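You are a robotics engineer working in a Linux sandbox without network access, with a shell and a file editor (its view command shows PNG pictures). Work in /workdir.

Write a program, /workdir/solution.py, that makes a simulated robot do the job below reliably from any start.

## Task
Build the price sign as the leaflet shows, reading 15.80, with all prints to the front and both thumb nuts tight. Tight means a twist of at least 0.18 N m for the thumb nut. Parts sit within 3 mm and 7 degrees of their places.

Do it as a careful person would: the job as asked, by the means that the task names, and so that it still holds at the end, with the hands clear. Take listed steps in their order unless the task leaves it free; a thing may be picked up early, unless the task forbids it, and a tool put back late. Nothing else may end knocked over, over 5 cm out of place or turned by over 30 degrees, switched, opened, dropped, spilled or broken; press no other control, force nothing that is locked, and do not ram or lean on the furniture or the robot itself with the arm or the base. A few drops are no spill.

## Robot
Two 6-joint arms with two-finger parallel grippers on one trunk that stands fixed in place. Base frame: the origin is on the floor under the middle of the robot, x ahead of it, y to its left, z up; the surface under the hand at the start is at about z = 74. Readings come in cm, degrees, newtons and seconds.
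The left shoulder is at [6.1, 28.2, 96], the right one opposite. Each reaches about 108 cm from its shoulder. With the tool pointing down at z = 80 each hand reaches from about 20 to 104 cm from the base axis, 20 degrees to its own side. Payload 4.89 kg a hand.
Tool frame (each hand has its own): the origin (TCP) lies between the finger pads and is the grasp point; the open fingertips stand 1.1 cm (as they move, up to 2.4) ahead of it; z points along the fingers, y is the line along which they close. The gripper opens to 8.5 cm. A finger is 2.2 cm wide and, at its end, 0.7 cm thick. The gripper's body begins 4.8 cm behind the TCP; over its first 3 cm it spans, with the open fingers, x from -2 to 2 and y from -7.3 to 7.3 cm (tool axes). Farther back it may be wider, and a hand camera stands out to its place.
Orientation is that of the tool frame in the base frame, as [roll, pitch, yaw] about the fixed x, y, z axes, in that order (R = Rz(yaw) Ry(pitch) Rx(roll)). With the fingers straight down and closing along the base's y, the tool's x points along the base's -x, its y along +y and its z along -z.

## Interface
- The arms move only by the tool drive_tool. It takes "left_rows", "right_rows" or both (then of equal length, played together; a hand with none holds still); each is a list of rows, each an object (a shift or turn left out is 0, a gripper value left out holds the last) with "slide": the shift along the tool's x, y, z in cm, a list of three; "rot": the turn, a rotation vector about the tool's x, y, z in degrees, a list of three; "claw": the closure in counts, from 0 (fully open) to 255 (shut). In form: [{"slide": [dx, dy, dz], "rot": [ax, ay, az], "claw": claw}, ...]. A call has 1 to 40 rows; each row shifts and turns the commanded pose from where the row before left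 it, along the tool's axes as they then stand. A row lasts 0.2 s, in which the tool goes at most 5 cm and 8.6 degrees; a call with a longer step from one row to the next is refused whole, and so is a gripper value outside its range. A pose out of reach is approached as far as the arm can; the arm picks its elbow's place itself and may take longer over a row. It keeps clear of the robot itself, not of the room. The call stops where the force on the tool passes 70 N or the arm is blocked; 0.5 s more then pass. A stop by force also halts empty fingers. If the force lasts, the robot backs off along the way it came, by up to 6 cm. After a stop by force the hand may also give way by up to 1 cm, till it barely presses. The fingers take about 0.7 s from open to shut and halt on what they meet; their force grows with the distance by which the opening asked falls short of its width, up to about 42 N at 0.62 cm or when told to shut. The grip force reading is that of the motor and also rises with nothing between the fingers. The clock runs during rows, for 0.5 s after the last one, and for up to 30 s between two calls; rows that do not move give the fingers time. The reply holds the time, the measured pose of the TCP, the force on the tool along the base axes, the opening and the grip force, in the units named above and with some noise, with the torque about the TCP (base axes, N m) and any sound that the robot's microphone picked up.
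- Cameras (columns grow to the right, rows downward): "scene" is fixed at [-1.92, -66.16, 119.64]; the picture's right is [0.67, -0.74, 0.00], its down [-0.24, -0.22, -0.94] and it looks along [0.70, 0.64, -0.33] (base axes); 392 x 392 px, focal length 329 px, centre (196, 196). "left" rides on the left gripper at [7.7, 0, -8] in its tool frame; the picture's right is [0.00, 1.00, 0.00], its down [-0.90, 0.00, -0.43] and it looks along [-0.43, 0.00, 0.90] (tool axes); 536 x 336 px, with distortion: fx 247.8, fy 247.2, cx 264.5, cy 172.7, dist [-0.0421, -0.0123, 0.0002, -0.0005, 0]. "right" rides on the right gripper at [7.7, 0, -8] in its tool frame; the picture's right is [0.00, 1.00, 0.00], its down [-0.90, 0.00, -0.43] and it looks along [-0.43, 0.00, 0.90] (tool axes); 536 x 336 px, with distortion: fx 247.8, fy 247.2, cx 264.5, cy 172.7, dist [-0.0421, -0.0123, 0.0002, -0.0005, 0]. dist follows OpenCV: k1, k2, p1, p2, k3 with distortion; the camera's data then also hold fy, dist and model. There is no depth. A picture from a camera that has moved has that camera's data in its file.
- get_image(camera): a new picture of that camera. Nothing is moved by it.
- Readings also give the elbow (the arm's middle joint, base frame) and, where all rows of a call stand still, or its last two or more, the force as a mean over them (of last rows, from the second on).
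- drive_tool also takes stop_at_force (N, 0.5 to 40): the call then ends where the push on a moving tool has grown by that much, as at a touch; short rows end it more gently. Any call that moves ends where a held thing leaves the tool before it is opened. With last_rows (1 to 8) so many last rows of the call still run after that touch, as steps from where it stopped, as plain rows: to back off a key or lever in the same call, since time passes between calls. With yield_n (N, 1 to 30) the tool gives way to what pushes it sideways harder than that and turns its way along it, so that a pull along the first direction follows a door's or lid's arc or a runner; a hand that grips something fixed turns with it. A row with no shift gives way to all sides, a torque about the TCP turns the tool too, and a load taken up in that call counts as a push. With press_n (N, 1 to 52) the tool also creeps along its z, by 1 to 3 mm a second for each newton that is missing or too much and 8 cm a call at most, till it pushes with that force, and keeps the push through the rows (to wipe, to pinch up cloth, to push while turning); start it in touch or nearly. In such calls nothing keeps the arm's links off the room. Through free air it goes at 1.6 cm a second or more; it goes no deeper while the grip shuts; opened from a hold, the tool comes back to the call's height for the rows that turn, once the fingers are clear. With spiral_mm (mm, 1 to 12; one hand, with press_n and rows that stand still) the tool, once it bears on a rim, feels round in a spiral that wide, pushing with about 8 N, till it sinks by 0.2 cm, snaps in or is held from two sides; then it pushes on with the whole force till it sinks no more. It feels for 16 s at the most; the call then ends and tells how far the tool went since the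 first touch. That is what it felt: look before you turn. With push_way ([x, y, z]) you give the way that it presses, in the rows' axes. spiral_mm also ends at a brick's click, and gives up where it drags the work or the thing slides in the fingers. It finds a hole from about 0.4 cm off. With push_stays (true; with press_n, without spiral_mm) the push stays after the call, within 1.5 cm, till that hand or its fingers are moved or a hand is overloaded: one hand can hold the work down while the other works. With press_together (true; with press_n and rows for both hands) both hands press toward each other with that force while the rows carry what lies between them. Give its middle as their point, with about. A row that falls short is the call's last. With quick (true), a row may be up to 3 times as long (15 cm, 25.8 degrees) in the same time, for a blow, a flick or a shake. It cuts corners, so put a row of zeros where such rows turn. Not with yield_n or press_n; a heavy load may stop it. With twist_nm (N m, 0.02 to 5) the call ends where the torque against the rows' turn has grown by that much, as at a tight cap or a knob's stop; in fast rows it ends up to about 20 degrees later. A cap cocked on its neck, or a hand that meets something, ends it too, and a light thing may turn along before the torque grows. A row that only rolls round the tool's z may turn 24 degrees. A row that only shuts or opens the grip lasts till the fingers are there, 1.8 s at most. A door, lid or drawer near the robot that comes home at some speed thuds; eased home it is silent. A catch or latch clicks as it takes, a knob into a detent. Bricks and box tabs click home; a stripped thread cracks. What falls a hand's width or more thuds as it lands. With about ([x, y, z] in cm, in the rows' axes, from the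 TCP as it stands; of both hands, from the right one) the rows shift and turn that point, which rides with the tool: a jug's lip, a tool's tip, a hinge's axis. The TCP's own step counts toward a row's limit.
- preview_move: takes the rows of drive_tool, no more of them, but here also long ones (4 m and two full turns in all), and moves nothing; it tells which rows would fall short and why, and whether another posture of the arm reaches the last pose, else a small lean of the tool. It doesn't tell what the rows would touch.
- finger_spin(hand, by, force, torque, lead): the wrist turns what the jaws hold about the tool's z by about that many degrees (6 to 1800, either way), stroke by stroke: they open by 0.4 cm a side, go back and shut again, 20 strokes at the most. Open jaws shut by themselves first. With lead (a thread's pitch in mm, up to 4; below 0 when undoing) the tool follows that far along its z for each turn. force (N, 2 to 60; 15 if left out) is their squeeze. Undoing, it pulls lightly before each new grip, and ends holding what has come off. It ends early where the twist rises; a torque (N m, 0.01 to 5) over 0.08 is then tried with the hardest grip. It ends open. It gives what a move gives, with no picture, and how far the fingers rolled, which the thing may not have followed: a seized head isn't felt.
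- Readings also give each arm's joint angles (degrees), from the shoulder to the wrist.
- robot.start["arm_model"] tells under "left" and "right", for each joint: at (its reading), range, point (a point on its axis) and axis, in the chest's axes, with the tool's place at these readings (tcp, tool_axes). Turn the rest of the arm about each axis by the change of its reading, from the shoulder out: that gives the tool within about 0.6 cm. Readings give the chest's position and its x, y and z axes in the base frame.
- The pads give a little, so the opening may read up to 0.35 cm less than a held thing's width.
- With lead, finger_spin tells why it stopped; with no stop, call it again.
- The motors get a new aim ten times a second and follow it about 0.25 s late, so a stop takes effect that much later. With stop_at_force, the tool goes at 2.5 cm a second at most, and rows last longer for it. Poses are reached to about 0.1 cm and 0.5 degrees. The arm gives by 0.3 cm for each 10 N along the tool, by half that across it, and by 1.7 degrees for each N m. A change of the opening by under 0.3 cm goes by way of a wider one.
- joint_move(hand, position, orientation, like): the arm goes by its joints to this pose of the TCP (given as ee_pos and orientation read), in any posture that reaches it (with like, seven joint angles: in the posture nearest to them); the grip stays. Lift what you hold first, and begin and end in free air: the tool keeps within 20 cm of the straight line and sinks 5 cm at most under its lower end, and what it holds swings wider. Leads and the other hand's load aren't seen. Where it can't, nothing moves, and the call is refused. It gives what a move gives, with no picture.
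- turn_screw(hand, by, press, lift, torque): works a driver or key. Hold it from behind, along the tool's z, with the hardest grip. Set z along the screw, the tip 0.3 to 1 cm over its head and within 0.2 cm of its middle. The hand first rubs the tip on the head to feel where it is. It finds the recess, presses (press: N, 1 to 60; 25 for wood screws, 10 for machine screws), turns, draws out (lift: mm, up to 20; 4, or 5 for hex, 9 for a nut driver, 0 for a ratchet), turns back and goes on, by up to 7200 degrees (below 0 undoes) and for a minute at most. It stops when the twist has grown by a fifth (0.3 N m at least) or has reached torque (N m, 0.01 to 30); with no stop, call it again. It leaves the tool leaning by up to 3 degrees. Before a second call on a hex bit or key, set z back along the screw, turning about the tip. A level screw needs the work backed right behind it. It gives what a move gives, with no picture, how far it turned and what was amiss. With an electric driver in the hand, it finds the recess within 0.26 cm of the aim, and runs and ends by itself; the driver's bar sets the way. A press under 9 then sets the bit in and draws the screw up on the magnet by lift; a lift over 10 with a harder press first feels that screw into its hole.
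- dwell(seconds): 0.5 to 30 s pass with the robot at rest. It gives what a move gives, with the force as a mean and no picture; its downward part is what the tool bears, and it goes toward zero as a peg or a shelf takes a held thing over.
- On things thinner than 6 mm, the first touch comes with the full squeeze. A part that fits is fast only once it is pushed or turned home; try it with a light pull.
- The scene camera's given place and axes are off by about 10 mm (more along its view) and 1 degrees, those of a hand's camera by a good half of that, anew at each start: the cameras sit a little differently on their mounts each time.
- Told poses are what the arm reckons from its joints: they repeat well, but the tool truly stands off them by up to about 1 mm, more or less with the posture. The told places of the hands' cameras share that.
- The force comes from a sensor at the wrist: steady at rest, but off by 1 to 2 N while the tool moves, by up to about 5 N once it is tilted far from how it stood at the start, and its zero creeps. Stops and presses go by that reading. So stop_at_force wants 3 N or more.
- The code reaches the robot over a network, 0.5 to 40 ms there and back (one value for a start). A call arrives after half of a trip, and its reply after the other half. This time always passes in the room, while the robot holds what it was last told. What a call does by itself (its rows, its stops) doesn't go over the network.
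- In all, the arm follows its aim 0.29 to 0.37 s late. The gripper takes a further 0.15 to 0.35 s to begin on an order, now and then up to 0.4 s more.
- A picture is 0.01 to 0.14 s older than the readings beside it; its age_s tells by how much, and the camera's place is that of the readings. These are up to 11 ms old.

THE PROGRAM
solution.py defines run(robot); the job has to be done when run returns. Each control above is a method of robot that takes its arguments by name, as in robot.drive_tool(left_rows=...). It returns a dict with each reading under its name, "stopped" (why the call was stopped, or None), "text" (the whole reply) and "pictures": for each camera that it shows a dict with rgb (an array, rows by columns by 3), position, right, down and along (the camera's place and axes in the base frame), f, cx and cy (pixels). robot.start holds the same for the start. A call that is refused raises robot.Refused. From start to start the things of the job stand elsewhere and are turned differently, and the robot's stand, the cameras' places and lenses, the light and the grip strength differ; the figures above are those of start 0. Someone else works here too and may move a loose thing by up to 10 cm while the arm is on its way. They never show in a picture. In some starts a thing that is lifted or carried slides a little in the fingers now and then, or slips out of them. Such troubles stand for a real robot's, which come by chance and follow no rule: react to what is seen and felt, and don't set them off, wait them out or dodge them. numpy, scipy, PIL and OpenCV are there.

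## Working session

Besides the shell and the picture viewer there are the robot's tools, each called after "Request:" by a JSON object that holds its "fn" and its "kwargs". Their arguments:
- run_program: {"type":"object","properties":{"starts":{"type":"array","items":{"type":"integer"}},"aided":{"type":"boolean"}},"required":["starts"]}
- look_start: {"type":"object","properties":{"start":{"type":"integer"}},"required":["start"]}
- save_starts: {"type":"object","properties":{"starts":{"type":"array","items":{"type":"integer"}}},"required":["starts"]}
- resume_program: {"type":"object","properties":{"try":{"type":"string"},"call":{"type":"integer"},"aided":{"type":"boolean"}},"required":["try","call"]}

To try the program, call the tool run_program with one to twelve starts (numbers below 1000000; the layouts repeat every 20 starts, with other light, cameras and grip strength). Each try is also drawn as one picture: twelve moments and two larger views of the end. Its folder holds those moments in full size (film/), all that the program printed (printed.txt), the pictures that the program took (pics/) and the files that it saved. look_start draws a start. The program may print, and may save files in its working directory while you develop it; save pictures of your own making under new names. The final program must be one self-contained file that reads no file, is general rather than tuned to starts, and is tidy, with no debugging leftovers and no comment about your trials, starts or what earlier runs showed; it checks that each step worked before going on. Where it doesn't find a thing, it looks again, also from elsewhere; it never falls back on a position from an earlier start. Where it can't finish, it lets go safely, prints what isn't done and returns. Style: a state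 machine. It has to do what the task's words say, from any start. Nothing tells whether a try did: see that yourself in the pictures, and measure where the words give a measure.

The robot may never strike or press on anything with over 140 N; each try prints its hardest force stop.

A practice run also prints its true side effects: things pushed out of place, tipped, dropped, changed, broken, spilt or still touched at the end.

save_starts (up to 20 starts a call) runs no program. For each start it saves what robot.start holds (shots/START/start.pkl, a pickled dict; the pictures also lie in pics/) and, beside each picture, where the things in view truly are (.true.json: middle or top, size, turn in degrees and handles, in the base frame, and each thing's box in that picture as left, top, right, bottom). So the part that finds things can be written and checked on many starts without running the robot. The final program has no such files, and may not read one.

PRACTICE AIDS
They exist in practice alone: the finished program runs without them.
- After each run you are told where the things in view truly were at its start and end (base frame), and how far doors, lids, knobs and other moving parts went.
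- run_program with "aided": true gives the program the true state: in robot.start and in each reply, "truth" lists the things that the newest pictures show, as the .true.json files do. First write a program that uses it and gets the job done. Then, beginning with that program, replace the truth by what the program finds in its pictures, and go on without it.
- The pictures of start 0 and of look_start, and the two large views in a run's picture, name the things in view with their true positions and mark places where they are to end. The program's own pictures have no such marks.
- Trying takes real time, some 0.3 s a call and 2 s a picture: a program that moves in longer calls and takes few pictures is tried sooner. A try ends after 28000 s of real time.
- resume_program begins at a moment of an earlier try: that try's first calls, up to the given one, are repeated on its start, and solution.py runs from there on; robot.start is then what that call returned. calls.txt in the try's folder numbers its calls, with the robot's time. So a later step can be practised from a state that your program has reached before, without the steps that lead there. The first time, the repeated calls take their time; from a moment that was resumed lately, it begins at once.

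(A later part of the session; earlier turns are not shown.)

View /workdir/v/a.png

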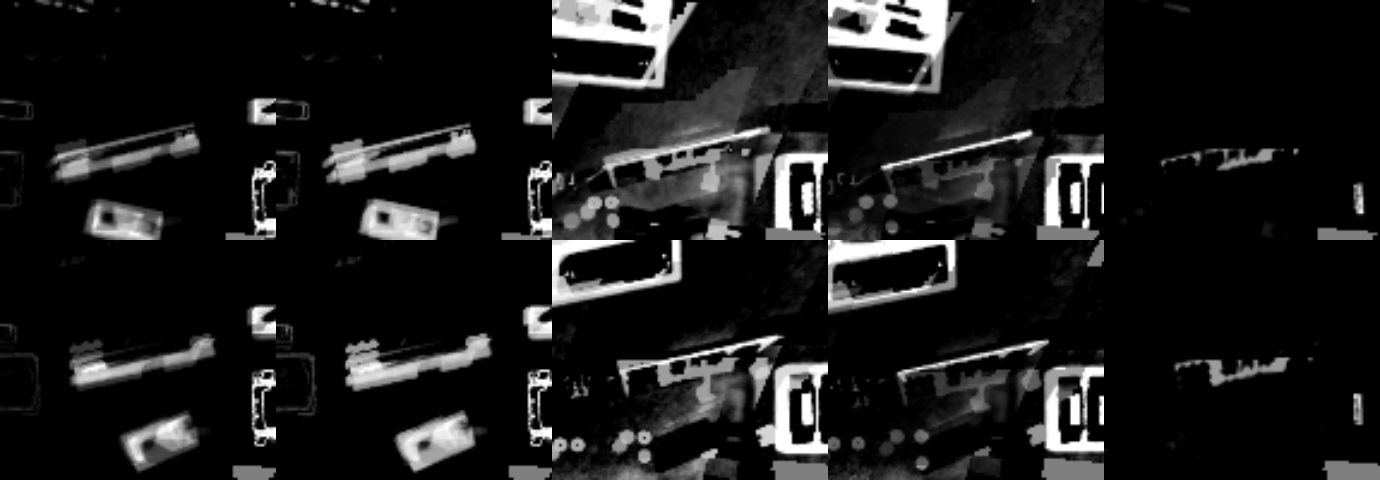

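```bash
cd /workdir; ls; wc -l src/*; cat build.sh
```

```text
build.sh
lib0.py
pics
runs
shots
solution.py
src
start0
tools
v
x1.py
   70 src/a_geom.py
  179 src/b_vision.py
  193 src/c_fit.py
   93 src/d_parts.py
  294 src/e_arm.py
  118 src/f_map.py
  209 src/g_scene.py
  321 src/m_job.py
  140 src/z_dev.py
 1617 total
#!/bin/bash
# build.sh [resume-state] [stop-expression] [extra file]
cd /workdir
{ cat src/[a-w]_*.py; cat src/z_dev.py; [ -n "$3" ] && cat $3
echo "RESUME = '$1'"; echo "STOP = lambda job: ${2:-False}"; echo "DUMP = ('choose', 'align', 'insert', 'recover', 'find', 'tighten')"; } > solution.py
python -m pyflakes solution.py 2>/dev/null | head; python -c "import ast;ast.parse(open('solution.py').read())"
```

```bash
cd /workdir; cat src/a_geom.py src/b_vision.py src/c_fit.py
```

```text
from functools import cached_property

import numpy as np
import cv2
from scipy.spatial.transform import Rotation


# ---------------------------------------------------------------- frames (cm, degrees)

def frame(pos=(0, 0, 0), rot=None):
    T = np.eye(4)
    T[:3, 3] = pos
    if rot is not None:
        T[:3, :3] = rot
    return T


def shift(x=0.0, y=0.0, z=0.0):
    return frame((x, y, z))


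def turn(axis, deg):
    return frame(rot=Rotation.from_euler(axis, deg, degrees=True).as_matrix())


def planar(x, y, z, yaw):
    return shift(x, y, z) @ turn('z', yaw)


def inv(T):
    R = T[:3, :3].T
    return frame(-R @ T[:3, 3], R)


def apply(T, points):
    return np.asarray(points, float) @ T[:3, :3].T + T[:3, 3]


def step_frame(v):
    """The frame for a six-vector: shift, then rotation vector in radians."""
    return frame(v[:3], Rotation.from_rotvec(v[3:]).as_matrix())


def frame_step(T):
    return np.r_[T[:3, 3], Rotation.from_matrix(T[:3, :3]).as_rotvec()]


def yaw_of(T):
    return float(np.degrees(np.arctan2(T[1, 0], T[0, 0])))


def tilt_of(T):
    return float(np.degrees(np.arccos(np.clip(T[2, 2], -1, 1))))


def wrap(deg, period=360.0):
    return (deg + period / 2) % period - period / 2


def gap(A, B):
    """Distance and angle between two frames."""
    v = frame_step(inv(A) @ B)
    return float(np.linalg.norm(v[:3])), float(np.degrees(np.linalg.norm(v[3:])))


def spread(x, y, z, rx, ry, rz):
    return np.r_[x, y, z, np.radians([rx, ry, rz])]


DOWN = frame(rot=np.diag([-1.0, 1.0, -1.0]))


# ---------------------------------------------------------------- shapes and pictures

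COLOURS = {
    'table': (150, 143, 130), 'orange': (205, 100, 25), 'black': (52, 54, 58),
    'yellow': (175, 165, 30), 'red': (170, 30, 30), 'white': (195, 195, 195),
    'wood': (145, 115, 72), 'teal': (25, 70, 70), 'steel': (175, 180, 192),
    'paper': (280, 280, 292), 'hole': (20, 14, 10), 'unknown': (0, 0, 0),
}
MATERIALS = list(COLOURS)
PALETTE = np.array([COLOURS[m] for m in MATERIALS], float)
TABLE, UNKNOWN = MATERIALS.index('table'), MATERIALS.index('unknown')


class Solid:
    """A box, or a cylinder about its z, in the frame of a part."""

    def __init__(self, material, pose, half, is_round=False):
        self.material, self.pose = MATERIALS.index(material), pose
        self.half, self.is_round = np.asarray(half, float), is_round

    def moved(self, T):
        return Solid(MATERIALS[self.material], T @ self.pose, self.half, self.is_round)


def box(material, xs, ys, zs, pose=np.eye(4)):
    ends = np.sort(np.array([xs, ys, zs], float), axis=1)
    return Solid(material, pose @ frame(ends.mean(1)), (ends[:, 1] - ends[:, 0]) / 2)


def rod(material, x, y, radius, zs):
    return Solid(material, shift(x, y, np.mean(zs)), (radius, radius, abs(zs[1] - zs[0]) / 2), True)


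def both(size, middle=0.0):
    return middle - size / 2, middle + size / 2


def outline(solid, eye, spacing):
    """Points along the edges of a solid, and their directions, in the solid's own frame."""
    h, points, ways = solid.half, [], []

    def along(length):
        n = max(1, int(2 * length / spacing))
        return ((np.arange(n) + 0.5) / n * 2 - 1) * length

    if solid.is_round:
        n = max(12, int(2 * np.pi * h[0] / spacing))
        a = np.arange(n) * 2 * np.pi / n
        for z in (-h[2], h[2]):
            points.append(np.c_[h[0] * np.cos(a), h[0] * np.sin(a), np.full(n, z)])
            ways.append(np.c_[-np.sin(a), np.cos(a), np.zeros(n)])
        reach = np.hypot(eye[0], eye[1])
        if reach > h[0] and h[2] > 0.1:
            for side in (-1, 1):
                b = np.arctan2(eye[1], eye[0]) + side * np.arccos(h[0] / reach)
                z = along(h[2])
                points.append(np.c_[np.tile([h[0] * np.cos(b), h[0] * np.sin(b)], (len(z), 1)), z])
                ways.append(np.tile([0.0, 0.0, 1.0], (len(z), 1)))
    else:
        for k in range(3):
            i, j = (k + 1) % 3, (k + 2) % 3
            t = along(h[k])
            for si in (-1, 1):
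                for sj in (-1, 1):
                    if h[k] > 0.08 and (si * eye[i] > h[i] or sj * eye[j] > h[j]):
                        p = np.empty((len(t), 3))
                        p[:, k], p[:, i], p[:, j] = t, si * h[i], sj * h[j]
                        points.append(p)
                        ways.append(np.tile(np.eye(3)[k], (len(t), 1)))
    if not points:
        return np.empty((0, 3)), np.empty((0, 3))
    return np.vstack(points), np.vstack(ways)


def cast(eye, rays, placed):
    """For each ray the depth, material and face normal of the first of the (pose, solid) pairs met."""
    depth = np.full(len(rays), np.inf)
    material = np.full(len(rays), TABLE)
    normal = np.tile([0.0, 0.0, 1.0], (len(rays), 1))
    lengths = (rays ** 2).sum(1)
    for pose, solid in placed:
        T, h = pose @ solid.pose, solid.half
        to = T[:3, 3] - eye
        near = np.flatnonzero(to @ to - (rays @ to) ** 2 / lengths <= h @ h)
        if not len(near):
            continue
        o, d = -to @ T[:3, :3], rays[near] @ T[:3, :3]
        d[np.abs(d) < 1e-9] = 1e-9
        enter, leave = (-np.sign(d) * h - o) / d, (np.sign(d) * h - o) / d
        if solid.is_round:
            a, b = (d[:, :2] ** 2).sum(1), d[:, :2] @ o[:2]
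            disc = b * b - a * (o[:2] @ o[:2] - h[0] ** 2)
            root = np.sqrt(np.maximum(disc, 0))
            enter[:, 0] = enter[:, 1] = np.where(disc > 0, (-b - root) / a, np.inf)
            leave[:, 0] = leave[:, 1] = (-b + root) / a
        t, axis = enter.max(1), enter.argmax(1)
        hit = (t < leave.min(1)) & (t > 0) & (t < depth[near])
        axis, rows = axis[hit], near[hit]
        depth[rows], material[rows] = t[hit], solid.material
        normal[rows] = -np.sign(d[hit, axis])[:, None] * T[:3, :3].T[axis]
    return depth, material, normal


class Camera:
    """The lens of a hand camera, and its mount as far as it is known."""

    def __init__(self, picture, mount):
        self.focal = np.array([picture['f'], picture.get('fy', picture['f'])], float)
        self.centre = np.array([picture['cx'], picture['cy']], float) - 0.5
        self.dist = np.array(picture.get('dist', np.zeros(5)), float)
        self.size = np.array(picture['rgb'].shape[1::-1])
        self.mount = mount
        self.gain = np.ones(3, np.float32)

    def balance(self, views, gain):
        """Scale the colours of these views and of all later ones."""
        self.gain = self.gain * np.float32(gain)
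        for view in views:
            view.rgb *= np.float32(gain)

    def bend(self, p):
        k1, k2, p1, p2, k3 = self.dist
        x, y = p[..., 0], p[..., 1]
        r2 = np.minimum(x * x + y * y, 2.5)
        gain = 1 + r2 * (k1 + r2 * (k2 + r2 * k3))
        return np.stack([x * gain + 2 * p1 * x * y + p2 * (r2 + 2 * x * x),
                         y * gain + p1 * (r2 + 2 * y * y) + 2 * p2 * x * y], -1)

    def pixels(self, points):
        z = np.maximum(points[..., 2:], 1e-3)
        return np.clip(self.bend(points[..., :2] / z), -50, 50) * self.focal + self.centre

    def rays(self, pixels):
        seen = (np.asarray(pixels, float) - self.centre) / self.focal
        p = seen.copy()
        for _ in range(8):
            p += seen - self.bend(p)
        return np.concatenate([p, np.ones_like(p[..., :1])], -1)

    def inside(self, pixels, margin=0.0):
        return ((pixels >= margin) & (pixels <= self.size - 1 - margin)).all(-1)


class View:
    """One picture with the pose of the tool that took it and what that tool hides."""

    def __init__(self, camera, rgb, tool, fingers):
        self.camera, self.tool, self.fingers = camera, tool, fingers
        self.rgb = np.asarray(rgb, np.float32) * camera.gain
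        self.slip = np.eye(4)

    @property
    def pose(self):
        return self.tool @ self.slip @ self.camera.mount

    @cached_property
    def gradient(self):
        smooth = cv2.GaussianBlur(self.rgb, (0, 0), 0.9)
        return np.concatenate([np.gradient(smooth, axis=1), np.gradient(smooth, axis=0)], -1)

    def pixels(self, points):
        return self.camera.pixels(apply(inv(self.pose), points))

    def rays(self, pixels):
        return self.camera.rays(pixels) @ self.pose[:3, :3].T

    def on_level(self, pixels, z):
        eye, rays = self.pose[:3, 3], self.rays(pixels)
        return eye + rays * ((z - eye[2]) / np.minimum(rays[..., 2:], -1e-3))

    def sample(self, pixels, image=None):
        image = self.rgb if image is None else image
        flat = np.asarray(pixels, np.float32).reshape(-1, 2)
        grid = np.zeros((len(flat) // 1024 + 1, 1024, 2), np.float32)
        grid.reshape(-1, 2)[:len(flat)] = flat
        out = cv2.remap(image, grid, None, cv2.INTER_LINEAR, borderMode=cv2.BORDER_REPLICATE)
        return out.reshape((-1,) + image.shape[2:])[:len(flat)].reshape(np.shape(pixels)[:-1] + image.shape[2:])


# ---------------------------------------------------------------- fitting shapes to edges

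class Body:
    """A rigid thing: its solids and its pose, in the room or (when held) in the tool."""

    def __init__(self, solids, pose, held=False):
        self.solids, self.pose, self.held = solids, pose, held

    def place(self, view):
        return view.tool @ view.slip @ self.pose if self.held else self.pose


class Edges:
    """The edges that a body should show in a view, and where the picture has them."""

    def __init__(self, view, body, others, spacing=4.0, clear=2.2):
        self.view, self.body = view, body
        pose, eye = body.place(view), view.pose[:3, 3]
        points, ways, owner = [np.empty((0, 3))], [np.empty((0, 3))], [np.empty(0, int)]
        for k, solid in enumerate(body.solids):
            if solid.material != UNKNOWN:
                local = apply(inv(pose @ solid.pose), eye)
                p, w = outline(solid, local, spacing * np.linalg.norm(local) / view.camera.focal[0])
                points.append(apply(solid.pose, p))
                ways.append(w @ solid.pose[:3, :3].T)
                owner.append(np.full(len(p), k))
        self.points, self.ways, self.owner = np.vstack(points), np.vstack(ways), np.concatenate(owner)
        self.contrast = np.zeros((len(self.points), 3))
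        self.sides = np.zeros((len(self.points), 2), int)
        at, across = self.project()
        depth = apply(inv(view.pose) @ pose, self.points)[:, 2]
        keep = view.camera.inside(at, 4) & (depth > 2)
        self.select(keep)
        at, across, depth = at[keep], across[keep], depth[keep]
        placed = [(b.place(view), s) for b in [body] + list(others) for s in b.solids]
        placed += [(view.tool @ view.slip, s) for s in view.fingers]
        probes = at[:, None] + across[:, None] * np.array([-clear, -0.1, 0.1, clear])[:, None]
        far, material, normal = cast(eye, view.rays(probes.reshape(-1, 2)), placed)
        far, material, normal = far.reshape(-1, 4), material.reshape(-1, 4), normal.reshape(-1, 4, 3)
        self.sides = material[:, 1:3]
        self.contrast = edge_contrast(material[:, 1], normal[:, 1], material[:, 2], normal[:, 2])
        plain = [(material[:, i] == material[:, j]) & ((normal[:, i] * normal[:, j]).sum(1) > 0.9)
                 for i, j in ((0, 1), (2, 3))]
        visible = np.abs(far[:, 1:3].min(1) - depth) < 0.1
        self.select(plain[0] & plain[1] & visible & (material != UNKNOWN).all(1) & self.contrast.any(1))
        self.found = np.zeros((len(self.points), 2))
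        self.across = np.zeros((len(self.points), 2))
        self.strength = np.zeros(len(self.points))

    def select(self, keep):
        for name in ('points', 'ways', 'owner', 'contrast', 'sides'):
            setattr(self, name, getattr(self, name)[keep])

    def project(self):
        T = inv(self.view.pose) @ self.body.place(self.view)
        at = self.view.camera.pixels(apply(T, self.points))
        way = self.view.camera.pixels(apply(T, self.points + 0.01 * self.ways)) - at
        way /= np.linalg.norm(way, axis=1, keepdims=True) + 1e-12
        return at, np.c_[-way[:, 1], way[:, 0]]

    def search(self, reach):
        """Look across each edge, reach pixels either way, for the step in colour."""
        if not len(self.points):
            return
        at, self.across = self.project()
        way = np.c_[self.across[:, 1], -self.across[:, 0]]
        t = np.arange(-reach - 1.5, reach + 1.6, 0.5)
        line = at[:, None] + t[:, None] * self.across[:, None]
        rgb = sum(self.view.sample(line + s * way[:, None]) for s in (-1.2, 0.0, 1.2)) / 3
        level = np.einsum('ntc,nc->nt', rgb, self.contrast)
        slope = level[:, 4:] + level[:, 3:-1] - level[:, 1:-3] - level[:, :-4]
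        t = t[2:-2]
        peaks = (slope[:, 1:-1] >= slope[:, :-2]) & (slope[:, 1:-1] > slope[:, 2:])
        score = np.where(peaks, slope[:, 1:-1], 0) / (1 + (t[1:-1] / reach) ** 2)
        k, n = score.argmax(1) + 1, np.arange(len(at))
        a, b, c = slope[n, k - 1], slope[n, k], slope[n, k + 1]
        offset = t[k] + 0.25 * np.clip((a - c) / np.minimum(a - 2 * b + c, -1e-6), -1, 1)
        self.found = at + offset[:, None] * self.across
        self.strength = np.where(score.max(1) > 0, np.clip((b - 6) / 24, 0, 1), 0)

    def misses(self):
        T = inv(self.view.pose) @ self.body.place(self.view)
        return ((self.view.camera.pixels(apply(T, self.points)) - self.found) * self.across).sum(1)

    def slopes(self, G):
        """How the misses change as the edges take a step in the frame G (given in the camera's frame)."""
        X = apply(inv(self.view.pose) @ self.body.place(self.view), self.points)
        camera = self.view.camera
        g = np.stack([((camera.pixels(X + 1e-3 * e) - camera.pixels(X)) * self.across).sum(1) * 1e3
                      for e in np.eye(3)], 1) @ G[:3, :3]
        return np.c_[g, np.cross(apply(inv(G), X), g)]


def edge_contrast(first, first_normal, second, second_normal):
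    """The unit colour direction that rises from the first face to the second (zero: no useful edge)."""
    def colour(material, normal):
        return PALETTE[material] * np.where(normal[:, 2:] > 0.7, 1.0, 0.65)

    a, b = colour(first, first_normal), colour(second, second_normal)
    step = b - a
    ground = PALETTE[TABLE] / np.linalg.norm(PALETTE[TABLE])
    hue = step - (step @ ground)[:, None] * ground
    shadow_proof = ((first == TABLE) | (second == TABLE)) & (np.linalg.norm(hue, axis=1) > 22)
    step = np.where(shadow_proof[:, None], hue, step)
    size = np.linalg.norm(step, axis=1, keepdims=True)
    return np.where(size > 22, step / np.maximum(size, 1e-6), 0.0)


class Fit:
    """Least squares on edges. free maps each body to the spread allowed about its present pose;
    mount and slip do the same for the cameras' mounts and for the told pose of each view."""

    def __init__(self, views, free, others=(), mount=None, slip=None, reaches=(6, 3, 2), spacing=4.0):
        self.unknowns = [(body, 'pose', s) for body, s in free.items()]
        if mount is not None:
            self.unknowns += [(c, 'mount', mount) for c in {id(v.camera): v.camera for v in views}.values()]
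        if slip is not None:
            self.unknowns += [(v, 'slip', slip) for v in views]
        self.priors = [getattr(thing, name) for thing, name, _ in self.unknowns]
        self.edges, self.covariance = [], None
        for reach in reaches:
            self.edges = [Edges(v, b, [o for o in list(free) + list(others) if o is not b], spacing)
                          for v in views for b in free]
            for e in self.edges:
                e.search(reach)
            for scale in (0.6, 0.35, 0.25):
                self.improve(max(0.35, reach * scale))

    def improve(self, scale):
        n = 6 * len(self.unknowns)
        H, g = np.zeros((n, n)), np.zeros(n)
        for k, (thing, name, allowed) in enumerate(self.unknowns):
            rows = np.arange(6 * k, 6 * k + 6)
            H[rows, rows] = 1 / allowed ** 2
            g[rows] = frame_step(inv(self.priors[k]) @ getattr(thing, name)) / allowed ** 2
        for e in self.edges:
            if not len(e.points):
                continue
            miss, J = e.misses(), np.zeros((len(e.points), n))
            for k, (thing, _, _) in enumerate(self.unknowns):
                if thing is e.body:
                    J[:, 6 * k:6 * k + 6] = e.slopes(inv(e.view.pose) @ e.body.place(e.view))
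                elif thing is e.view.camera:
                    J[:, 6 * k:6 * k + 6] = -e.slopes(np.eye(4))
                elif thing is e.view and not e.body.held:
                    J[:, 6 * k:6 * k + 6] = -e.slopes(inv(e.view.camera.mount))
            weight = e.strength / (1 + (miss / scale) ** 2) ** 2 / 0.6 ** 2
            H += J.T @ (J * weight[:, None])
            g += J.T @ (miss * weight)
        self.covariance = np.linalg.inv(H)
        step = -self.covariance @ g
        for k, (thing, name, _) in enumerate(self.unknowns):
            setattr(thing, name, getattr(thing, name) @ step_frame(step[6 * k:6 * k + 6]))

    def support(self, body, view=None):
        """The share of the body's edges that the pictures confirm, in the worse of its x and y."""
        seen, expected = np.zeros(2), np.full(2, 1.0)
        for e in self.edges:
            if e.body is body and view in (None, e.view) and len(e.points):
                weight = e.slopes(inv(e.view.pose) @ body.place(e.view))[:, :2] ** 2
                weight /= weight.sum(1, keepdims=True) + 1e-6
                seen += weight[(np.abs(e.misses()) < 1.3) & (e.strength > 0.15)].sum(0)
                expected += weight.sum(0)
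        return float((seen / expected).min())

    def doubt(self, body):
        k = [thing for thing, _, _ in self.unknowns].index(body)
        return np.sqrt(np.diag(self.covariance)[6 * k:6 * k + 6])


def snap(body, views, others, steps):
    """Give the body that one of the small steps (six-vectors) after which the views show most of its edges."""
    votes = -1e-3 * np.abs(steps).sum(1)
    for view in views:
        e = Edges(view, body, others, 5.0)
        if len(e.points):
            at, across = e.project()
            T = inv(view.pose) @ body.place(view)
            moves = [view.camera.pixels(apply(T @ step_frame(1e-3 * unit), e.points)) - at for unit in np.eye(6)]
            spots = np.round(at + np.tensordot(steps, np.array(moves) * 1e3, 1)).astype(int)
            spots = np.clip(spots, 0, view.camera.size - 1)
            wanted = (across[:, :, None] * e.contrast[:, None, :]).reshape(-1, 6).astype(np.float32)
            rise = np.einsum('snk,nk->sn', view.gradient[spots[..., 1], spots[..., 0]], wanted)
            votes += np.clip((rise - 1.5) / 7, 0, 1).sum(1)
    body.pose = body.pose @ step_frame(steps[votes.argmax()])


def step_grid(*reaches_and_counts):
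    """All steps on a grid, given as (reach, count) for each of the six freedoms."""
    ticks = [np.linspace(-reach, reach, count) for reach, count in reaches_and_counts]
    return np.stack(np.meshgrid(*ticks), -1).reshape(-1, 6) * spread(1, 1, 1, 1, 1, 1)
```

```bash
cd /workdir; cat src/d_parts.py src/e_arm.py
```

```text
# ---------------------------------------------------------------- the kit
# Every part has its origin in the middle of its foot, x along the sign in the way of reading,
# y to the back and z up. A post's groove lies on its +x side.

TABLE_HEIGHT = 74.0
PLATE, POCKET_RIM, SOCKET_RIM, POST_X = 1.6, 2.8, 4.4, 13.3
TILE_HEIGHT, POST_HEIGHT, STUD_HEIGHT = 7.0, 16.0, 18.4
RACK_FLOOR, RACK_RIM = 0.8, 2.0
RACK_SLOTS = (-9.9, -3.3, 3.3, 9.9)
POCKETS = {'1': -9.87, '5': -5.77, '.': -2.57, '8': 0.63, '0': 4.73, 'unit': 9.23}
TILE_WIDTHS = {'.': 1.6, 'unit': 4.2}


def base_solids():
    solids = [box('orange', both(30.28), both(8.9), (0.35, 1.46)),
              box('white', both(10.05), both(1.25, -3.4), (1.63, 1.65)),
              box('black', both(23.4), both(1.48), (PLATE, 2.73)),
              box('unknown', both(23.8), both(0.8), (2.6, 2.74))]
    for x in (-POST_X, POST_X):
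        solids += [box('black', both(2.87, x), both(2.87), (PLATE, 4.35)),
                   box('unknown', both(2.2, x), both(2.2), (4.2, 4.36))]
    return solids


def tile_solids(name):
    if name == 'unread':
        return [box('unknown', both(4.2), both(0.8), (0, TILE_HEIGHT))]
    width = TILE_WIDTHS.get(name, 3.4)
    solids = [box('red' if name == 'unit' else 'yellow', both(width - 0.04), both(0.79), (0.02, 6.97))]
    return solids + [box('unknown', both(width - 0.9), (-0.41, -0.39), (1.3, 6.3))]


def post_solids():
    return [box('steel', (-1, 0.4), both(2), (0, 15.97)), box('steel', (0.4, 1), both(2), (0, 7)),
            box('steel', (0.4, 1), (-1, -0.53), (7, 15.97)), box('steel', (0.4, 1), (0.53, 1), (7, 15.97)),
            box('unknown', (0.4, 0.98), both(1.06), (7, 15.4)), rod('unknown', 0, 0, 0.33, (15.97, STUD_HEIGHT))]


def bar_solids():
    return [box('black', both(24.36), both(1.78), (0.06, 1.34)), box('black', both(25.55), both(0.37), (0.1, 1.35))]


def board_solids():
    return [box('white', both(25.55), both(0.41), (0, 7.18)), box('teal', both(24.3), (-0.215, -0.2), (0.25, 6.98)),
            box('unknown', both(23), (-0.225, -0.2), (0.8, 6.3))]


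def rail_solids():
    return [box('orange', both(29.17), both(2.39), (0.04, 1.18)), box('black', both(3.08), both(1.07), (1.18, 2.57)),
            box('unknown', both(2.4), both(0.5), (2.5, 2.58))] + \
           [rod('hole', x, 0, 0.36, (1.17, 1.19)) for x in (-POST_X, POST_X)]


def nut_solids():
    return [rod('black', 0, 0, 1.28, (0.6, 1.52)), rod('black', 0, 0, 0.93, (0, 0.6)),
            rod('hole', 0, 0, 0.3, (1.58, 1.6))]


def star_solids():
    return [box('red', both(2.37), both(0.38), (0, 3)), box('unknown', both(4.4), (-0.2, -0.18), (4, 6.4))] + \
           [box('red', both(5.03), both(0.38), both(5.03), shift(z=5.2) @ turn('y', 45 + 30 * k)) for k in range(3)]


def rack_solids(length, slot):
    return [box('wood', both(length - 0.05), (s * slot / 2, s * 2.2), (0.6, 1.95)) for s in (-1, 1)] + \
           [box('unknown', both(length - 0.1), both(4.3), (0, 0.6))]


def post_holder_solids():
    return [box('wood', both(11.97), both(5.98), (0, 0.74))] + \
           [box('wood', both(3.7, x), both(3.7), (0.74, 2.97)) for x in (-3.5, 3.5)]


def leaflet_solids():
    return [box('paper', both(42), (0, 0.2), (0, 29.7), turn('x', -27)),
            box('unknown', both(39), (-0.02, 0), (1.5, 28.2), turn('x', -27))]


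def finger_tip(opening):
    """How far the fingertips stand ahead of the grasp point."""
    return 2.4 - 1.3 * (max(opening, 0.0) / 8.5) ** 2.5


def finger_solids(opening):
    tip, y, solids = finger_tip(opening), opening / 2, [box('unknown', both(5.0), both(7.6), (-12, -4.6))]
    for s in (-1, 1):
        solids += [box('unknown', both(2.3), (s * (y - 0.03), s * (y + 0.78)), (tip - 4, tip + 0.05)),
                   box('unknown', both(1.9), (s * (y + 0.7), s * (y + 1.5)), (tip - 5, tip - 0.7)),
                   box('unknown', both(4.2), (s * (y + 0.1), s * (y + 2.4)), (-9, tip - 3.2)),
                   box('unknown', both(3.2), (s * y, s * max(y + 5.0, 6.6)), (-9, tip - 3.7))]
    return solids


# ---------------------------------------------------------------- arms

ROOM = 1.5


class Trouble(Exception):
    """A step did not go as planned."""


def say(*words):
    print(*words, flush=True)


class Chain:
    """The joints of one arm."""

    def __init__(self, model, chest):
        self.used = [k for k, axis in enumerate(model['axis']) if any(axis)]
        self.rest, self.range = (np.array(model[key], float)[self.used] for key in ('at', 'range'))
        self.points = apply(chest, np.array(model['point'])[self.used])
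        self.axes = np.array(model['axis'], float)[self.used] @ chest[:3, :3].T
        self.axes /= np.linalg.norm(self.axes, axis=1, keepdims=True)
        self.tool = chest @ frame(model['tcp'], Rotation.from_matrix(np.array(model['tool_axes']).T).as_matrix())
        self.range[:, 0] += 3
        self.range[:, 1] -= 3
        self.range[2, 0] += 9

    def forward(self, joints):
        turns = Rotation.from_rotvec(self.axes * np.radians(joints - self.rest)[:, None]).as_matrix()
        R, t = np.eye(3), np.zeros(3)
        points, axes = np.empty((6, 3)), np.empty((6, 3))
        for k in range(6):
            points[k], axes[k] = R @ self.points[k] + t, R @ self.axes[k]
            R = R @ turns[k]
            t = points[k] - R @ self.points[k]
        return frame(t, R) @ self.tool, points, axes

    def solve(self, goal, joints):
        """The joints next to the given ones that reach the goal, and their places; None if there are none."""
        for _ in range(25):
            T, points, axes = self.forward(joints)
            error = np.r_[goal[:3, 3] - T[:3, 3], 20 * cv2.Rodrigues(goal[:3, :3] @ T[:3, :3].T)[0].ravel()]
            if np.abs(error).max() < 0.05:
                inside = (joints > self.range[:, 0]).all() and (joints < self.range[:, 1]).all()
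                return (joints, points) if inside else None
            J = np.r_[np.cross(axes, T[:3, 3] - points).T, 20 * axes.T]
            step = np.degrees(np.linalg.solve(J.T @ J + 0.5 * np.eye(6), J.T @ error))
            joints = joints + step * min(1.0, 25 / np.abs(step).max())
        return None


def hand_balls(opening):
    """The hand, its camera and its wrist as balls (x, y, z, radius) in the tool frame."""
    tip, y = finger_tip(opening), opening / 2
    half = [(x, y + 0.35, tip - z, 0.38) for x in (-0.75, 0.75) for z in (0.38, 1.2, 2.1, 3.0)]
    half += [(0, y + 0.6, tip - z, 0.85) for z in (1.6, 2.8)]
    half += [(x, y + 1.1, tip - 4.4, 1.1) for x in (-1, 1)]
    half += [(0, min(y + 2.8, 5.8), tip - 5.8, 1.6), (0, 5.2, -7.8, 2.0), (0, 2.8, -6.9, 2.0)]
    balls = half + [(x, -y, z, r) for x, y, z, r in half]
    balls += [(0, 0, -z, 4.1) for z in (11.7, 14.5, 17.5, 20.5)]
    return np.array(balls + [(0, 0, -6.9, 2.0), (8.1, 0, -9.0, 2.4), (5, 0, -11, 1.6)])


def bounds(solids):
    """The lowest and the highest corner of a box round the solids."""
    signs = np.array([(x, y, z) for x in (-1, 1) for y in (-1, 1) for z in (-1, 1)])
    corners = np.vstack([apply(s.pose, signs * s.half) for s in solids])
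    return corners.min(0), corners.max(0)


def body_balls(body):
    low, high = bounds(body.solids)
    grid = np.meshgrid(*(np.linspace(a + 0.15, b - 0.15, max(2, int((b - a) / 1.2) + 1)) for a, b in zip(low, high)))
    points = apply(body.pose, np.stack(grid, -1).reshape(-1, 3))
    return np.c_[points, np.full(len(points), 0.15)]


class Obstacles:
    """Boxes to keep clear of, and the table."""

    def __init__(self, bodies, floor):
        boxes = [(b.pose @ b.solids[0].pose, *bounds([s.moved(inv(b.solids[0].pose)) for s in b.solids])) for b in bodies]
        frames = np.array([inv(T @ frame((low + high) / 2)) for T, low, high in boxes]).reshape(-1, 4, 4)
        self.turns, self.shifts = frames[:, :3, :3].transpose(0, 2, 1), frames[:, None, :3, 3]
        self.halves = np.array([(high - low) / 2 for _, low, high in boxes]).reshape(-1, 1, 3)
        self.floor = floor

    def clearance(self, balls):
        outside = np.abs(balls[:, :3] @ self.turns + self.shifts) - self.halves
        distance = np.linalg.norm(np.maximum(outside, 0), axis=2) + np.minimum(outside.max(2), 0)
        return (distance.min(0, initial=99.0) - balls[:, 3]).min()

    def height(self, balls):
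        return (balls[:, 2] - balls[:, 3]).min() - self.floor


def between(A, B, count):
    """count poses from A to B, without A."""
    spin = Rotation.from_matrix(A[:3, :3].T @ B[:3, :3]).as_rotvec()
    return [frame(A[:3, 3] + (B[:3, 3] - A[:3, 3]) * k / count,
                  A[:3, :3] @ Rotation.from_rotvec(spin * k / count).as_matrix()) for k in range(1, count + 1)]


def line(A, B, stride=3.5, swing=8.0):
    distance, angle = gap(A, B)
    return between(A, B, max(1, int(np.ceil(max(distance / stride, angle / swing) - 1e-6))))


def heading(T):
    """The turn of a hand about the vertical; 0 has its camera toward the robot."""
    return float(np.degrees(np.arctan2(-T[0, 1], T[1, 1])))


def sweep(A, B, about):
    """Poses from A to B on a straight line, turning by the given angle about the vertical."""
    lean = frame(rot=(turn('z', -about) @ B)[:3, :3], pos=B[:3, 3])
    distance, angle = gap(A, lean)
    count = max(1, int(np.ceil(max(distance / 3.5, (angle + abs(about)) / 8.0))))
    return [frame(T[:3, 3], turn('z', about * (k + 1) / count)[:3, :3] @ T[:3, :3])
            for k, T in enumerate(between(A, lean, count))]


class Arm:
    """One arm with its hand and camera."""

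    def __init__(self, robot, side):
        self.robot, self.side = robot, side
        start = robot.start
        self.chain = Chain(start['arm_model'][side], frame(start['chest position'], np.array(start['chest axes']).T))
        self.read(start)
        self.aim = self.pose
        self.load = None
        self.floor = TABLE_HEIGHT
        picture = robot.get_image(camera=side)['pictures'][side]
        axes = Rotation.from_matrix(np.column_stack([picture[k] for k in ('right', 'down', 'along')])).as_matrix()
        self.camera = Camera(picture, inv(self.pose) @ frame(picture['position'], axes))

    def read(self, reply):
        def value(name):
            return np.array(reply[f'{self.side}_{name}'], float)

        self.pose = frame(value('ee_pos'), Rotation.from_euler('xyz', value('orientation'), degrees=True).as_matrix())
        self.opening, self.squeeze = float(value('opening')), float(value('gripper_force'))
        self.force, self.torque = value('ft_force'), value('torque')
        self.joints = value('joint angles')[self.chain.used]
        self.stopped, self.text = reply['stopped'], reply['text']

    def look(self):
        rgb = self.robot.get_image(camera=self.side)['pictures'][self.side]['rgb']
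        return View(self.camera, rgb, self.pose, finger_solids(self.opening))

    def drive(self, rows, **options):
        self.read(self.robot.drive_tool(**{f'{self.side}_rows': rows}, **options))
        if self.stopped:
            self.aim = self.pose

    def follow(self, path, **options):
        """Go through the poses, one a row. False if something stopped the arm."""
        for first in range(0, len(path), 40):
            rows = []
            for T in path[first:first + 40]:
                step = frame_step(inv(self.aim) @ T)
                rows.append({'slide': step[:3].tolist(), 'rot': np.degrees(step[3:]).tolist()})
                self.aim = T
            self.drive(rows, **options)
            if self.stopped:
                return False
            distance, angle = gap(self.aim, self.pose)
            if distance > 1.0 or angle > 3.0:
                self.aim, self.stopped = self.pose, 'the arm fell short'
                return False
        return True

    def slide(self, goal, stride=3.5, **options):
        return self.follow(line(self.aim, goal, stride), **options)

    def feel(self, goal, force=6.0, stride=0.1):
        """Creep to the goal. False if the hand met something on the way."""
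        return self.slide(goal, stride, stop_at_force=force)

    def rest(self):
        self.drive([{}, {}, {}])

    def settle(self, goal, point=(0, 0, 0), within=0.03):
        """Work against the joints' friction till the point (tool frame) is at its goal, seen from above."""
        for attempt in range(8):
            miss = apply(goal, point) - apply(self.pose, point)
            spin = Rotation.from_matrix(goal[:3, :3] @ self.pose[:3, :3].T).as_rotvec()
            square = np.degrees(np.abs(spin)).max() < 0.25 + 0.03 * attempt
            if square and np.hypot(*miss[:2]) < within * (1 + 0.1 * attempt) and abs(miss[2]) < 0.12:
                break
            gain = 1.0 if np.linalg.norm(miss) > 0.15 else 0.7
            centre = frame(apply(self.aim, point))
            nudge = step_frame(np.r_[gain * miss, (0.0 if square else gain) * spin])
            if not self.slide(centre @ nudge @ inv(centre) @ self.aim, 1.0):
                raise Trouble(f'the {self.side} arm was stopped: {self.stopped}')

    def open(self, width=8.5):
        self.drive([{'claw': int(np.clip(round((8.53 - width) / 0.0334), 0, 255))}])

    def shut(self):
        self.drive([{'claw': 255}])

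    def balls(self, T, joint_places, opening=None, load=None):
        balls = hand_balls(self.opening if opening is None else opening)
        if load is not None:
            balls = np.vstack([balls, load])
        elbow, wrist, cross = joint_places[2:5]
        links = [(*(wrist + (elbow - wrist) * k / 5), 5.0 if k < 5 else 7.5) for k in range(6)]
        links += [(*p, 4.8) for p in (cross, (cross + wrist) / 2, apply(T, (0, 0, -24.2)))]
        return np.vstack([np.c_[apply(T, balls[:, :3]), balls[:, 3]], links])

    def reach(self, goal):
        """The joints and their places at the goal; None if it is out of reach."""
        joints = self.joints.copy()
        bearing = np.degrees(np.arctan2(*(goal[:2, 3] - self.chain.points[0, :2])[::-1]))
        pan = bearing * self.chain.axes[0, 2]
        roll = wrap(pan - heading(goal) * self.chain.axes[0, 2])
        joints[[0, 1, 2, 3, 4, 5]] = pan, 15, 90, 105, 90, np.clip(roll, -150, 150)
        for extra in (0, -360, 360):
            found = self.chain.solve(goal, joints + [0, 0, 0, 0, 0, extra])
            if found is not None or abs(roll) < 130:
                break
        return found

    def room(self, path, obstacles, joints, enough=-99.0, opening=None):
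        """The least clearance along the path, and the joints at its end; (-99, None) if it can't be followed."""
        load = None if self.load is None else body_balls(self.load)
        least = 99.0
        for T in path:
            found = self.chain.solve(T, joints)
            if found is None:
                return -99.0, None
            joints = found[0]
            balls = self.balls(T, found[1], opening, load)
            least = min(least, obstacles.clearance(balls), obstacles.height(balls) + 1.0)
            if least < enough:
                break
        return least, joints

    def route(self, goal, obstacles):
        """A path to the goal: up, across (round things, if need be) and down. None if there is none."""
        there = self.reach(goal)
        if there is None:
            return None
        start = self.aim
        about = wrap(heading(goal) - heading(start))
        wanted = ((there[0][0] - self.joints[0]) - (there[0][5] - self.joints[5])) * self.chain.axes[0, 2]
        about += 360 * round((wanted - about) / 360)
        first = min(ROOM, self.room([start], obstacles, self.joints)[0] - 0.15)
        last = min(ROOM, self.room([goal], obstacles, there[0])[0] - 0.15)
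        if last < 0:
            return None
        span = goal[:2, 3] - start[:2, 3]
        aside = np.array([-span[1], span[0]]) / max(np.linalg.norm(span), 1e-6)
        lowest = min(start[2, 3], goal[2, 3])
        options = [(rise, cap, bow) for rise in (0, 3, 6, 9, 12, 16, 20, 25, 31) for cap in (99, 9, 3)
                   for bow in (0, -7, 7, -14, 14) if cap == 99 or cap < rise]
        for rise, cap, bow in sorted(options, key=lambda o: o[0] + 1.5 * abs(o[2]) + 6 * (o[1] < 99)):
            high, over = (shift(z=np.clip(lowest + rise - T[2, 3], 0, cap)) @ T for T in (start, goal))
            across = sweep(high, over, about)
            if bow or cap < 99:
                half = (len(across) + 1) // 2
                middle = shift(*(aside * bow), max(0, lowest + rise - across[half - 1][2, 3])) @ across[half - 1]
                part = about * half / len(across)
                across = sweep(high, middle, part) + sweep(middle, over, about - part)
            legs = [(line(start, high), first), (across, ROOM), (line(over, goal), last)]
            joints, path, previous = self.joints, [], start
            for leg, enough in legs:
                fine = [T for A, B in zip([previous] + leg, leg) for T in line(A, B, 1.8, 8.5)]
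                least, joints = self.room(fine, obstacles, joints, enough)
                if least < enough:
                    break
                if max(gap(previous, leg[-1])) > 1e-3:
                    path += leg + [leg[-1]]
                previous = leg[-1]
            else:
                return path or [goal]
        return None

    def travel(self, goal, obstacles):
        path = self.route(goal, obstacles)
        if path is None:
            raise Trouble(f'the {self.side} arm has no free way to {np.round(goal[:3, 3], 1)}')
        if not self.follow(path):
            raise Trouble(f'the {self.side} arm was stopped: {self.stopped}')

    def facing(self, target, yaw, distance, lean=0.0, above=8.0):
        """The tool pose from which the camera sees the target at that distance, a little above the picture's middle."""
        R = turn('z', yaw) @ turn('y', lean) @ DOWN
        ray = np.array([0, -np.sin(np.radians(above)), np.cos(np.radians(above))])
        return frame(np.asarray(target) - apply(R @ self.camera.mount, ray * distance), R[:3, :3])
```

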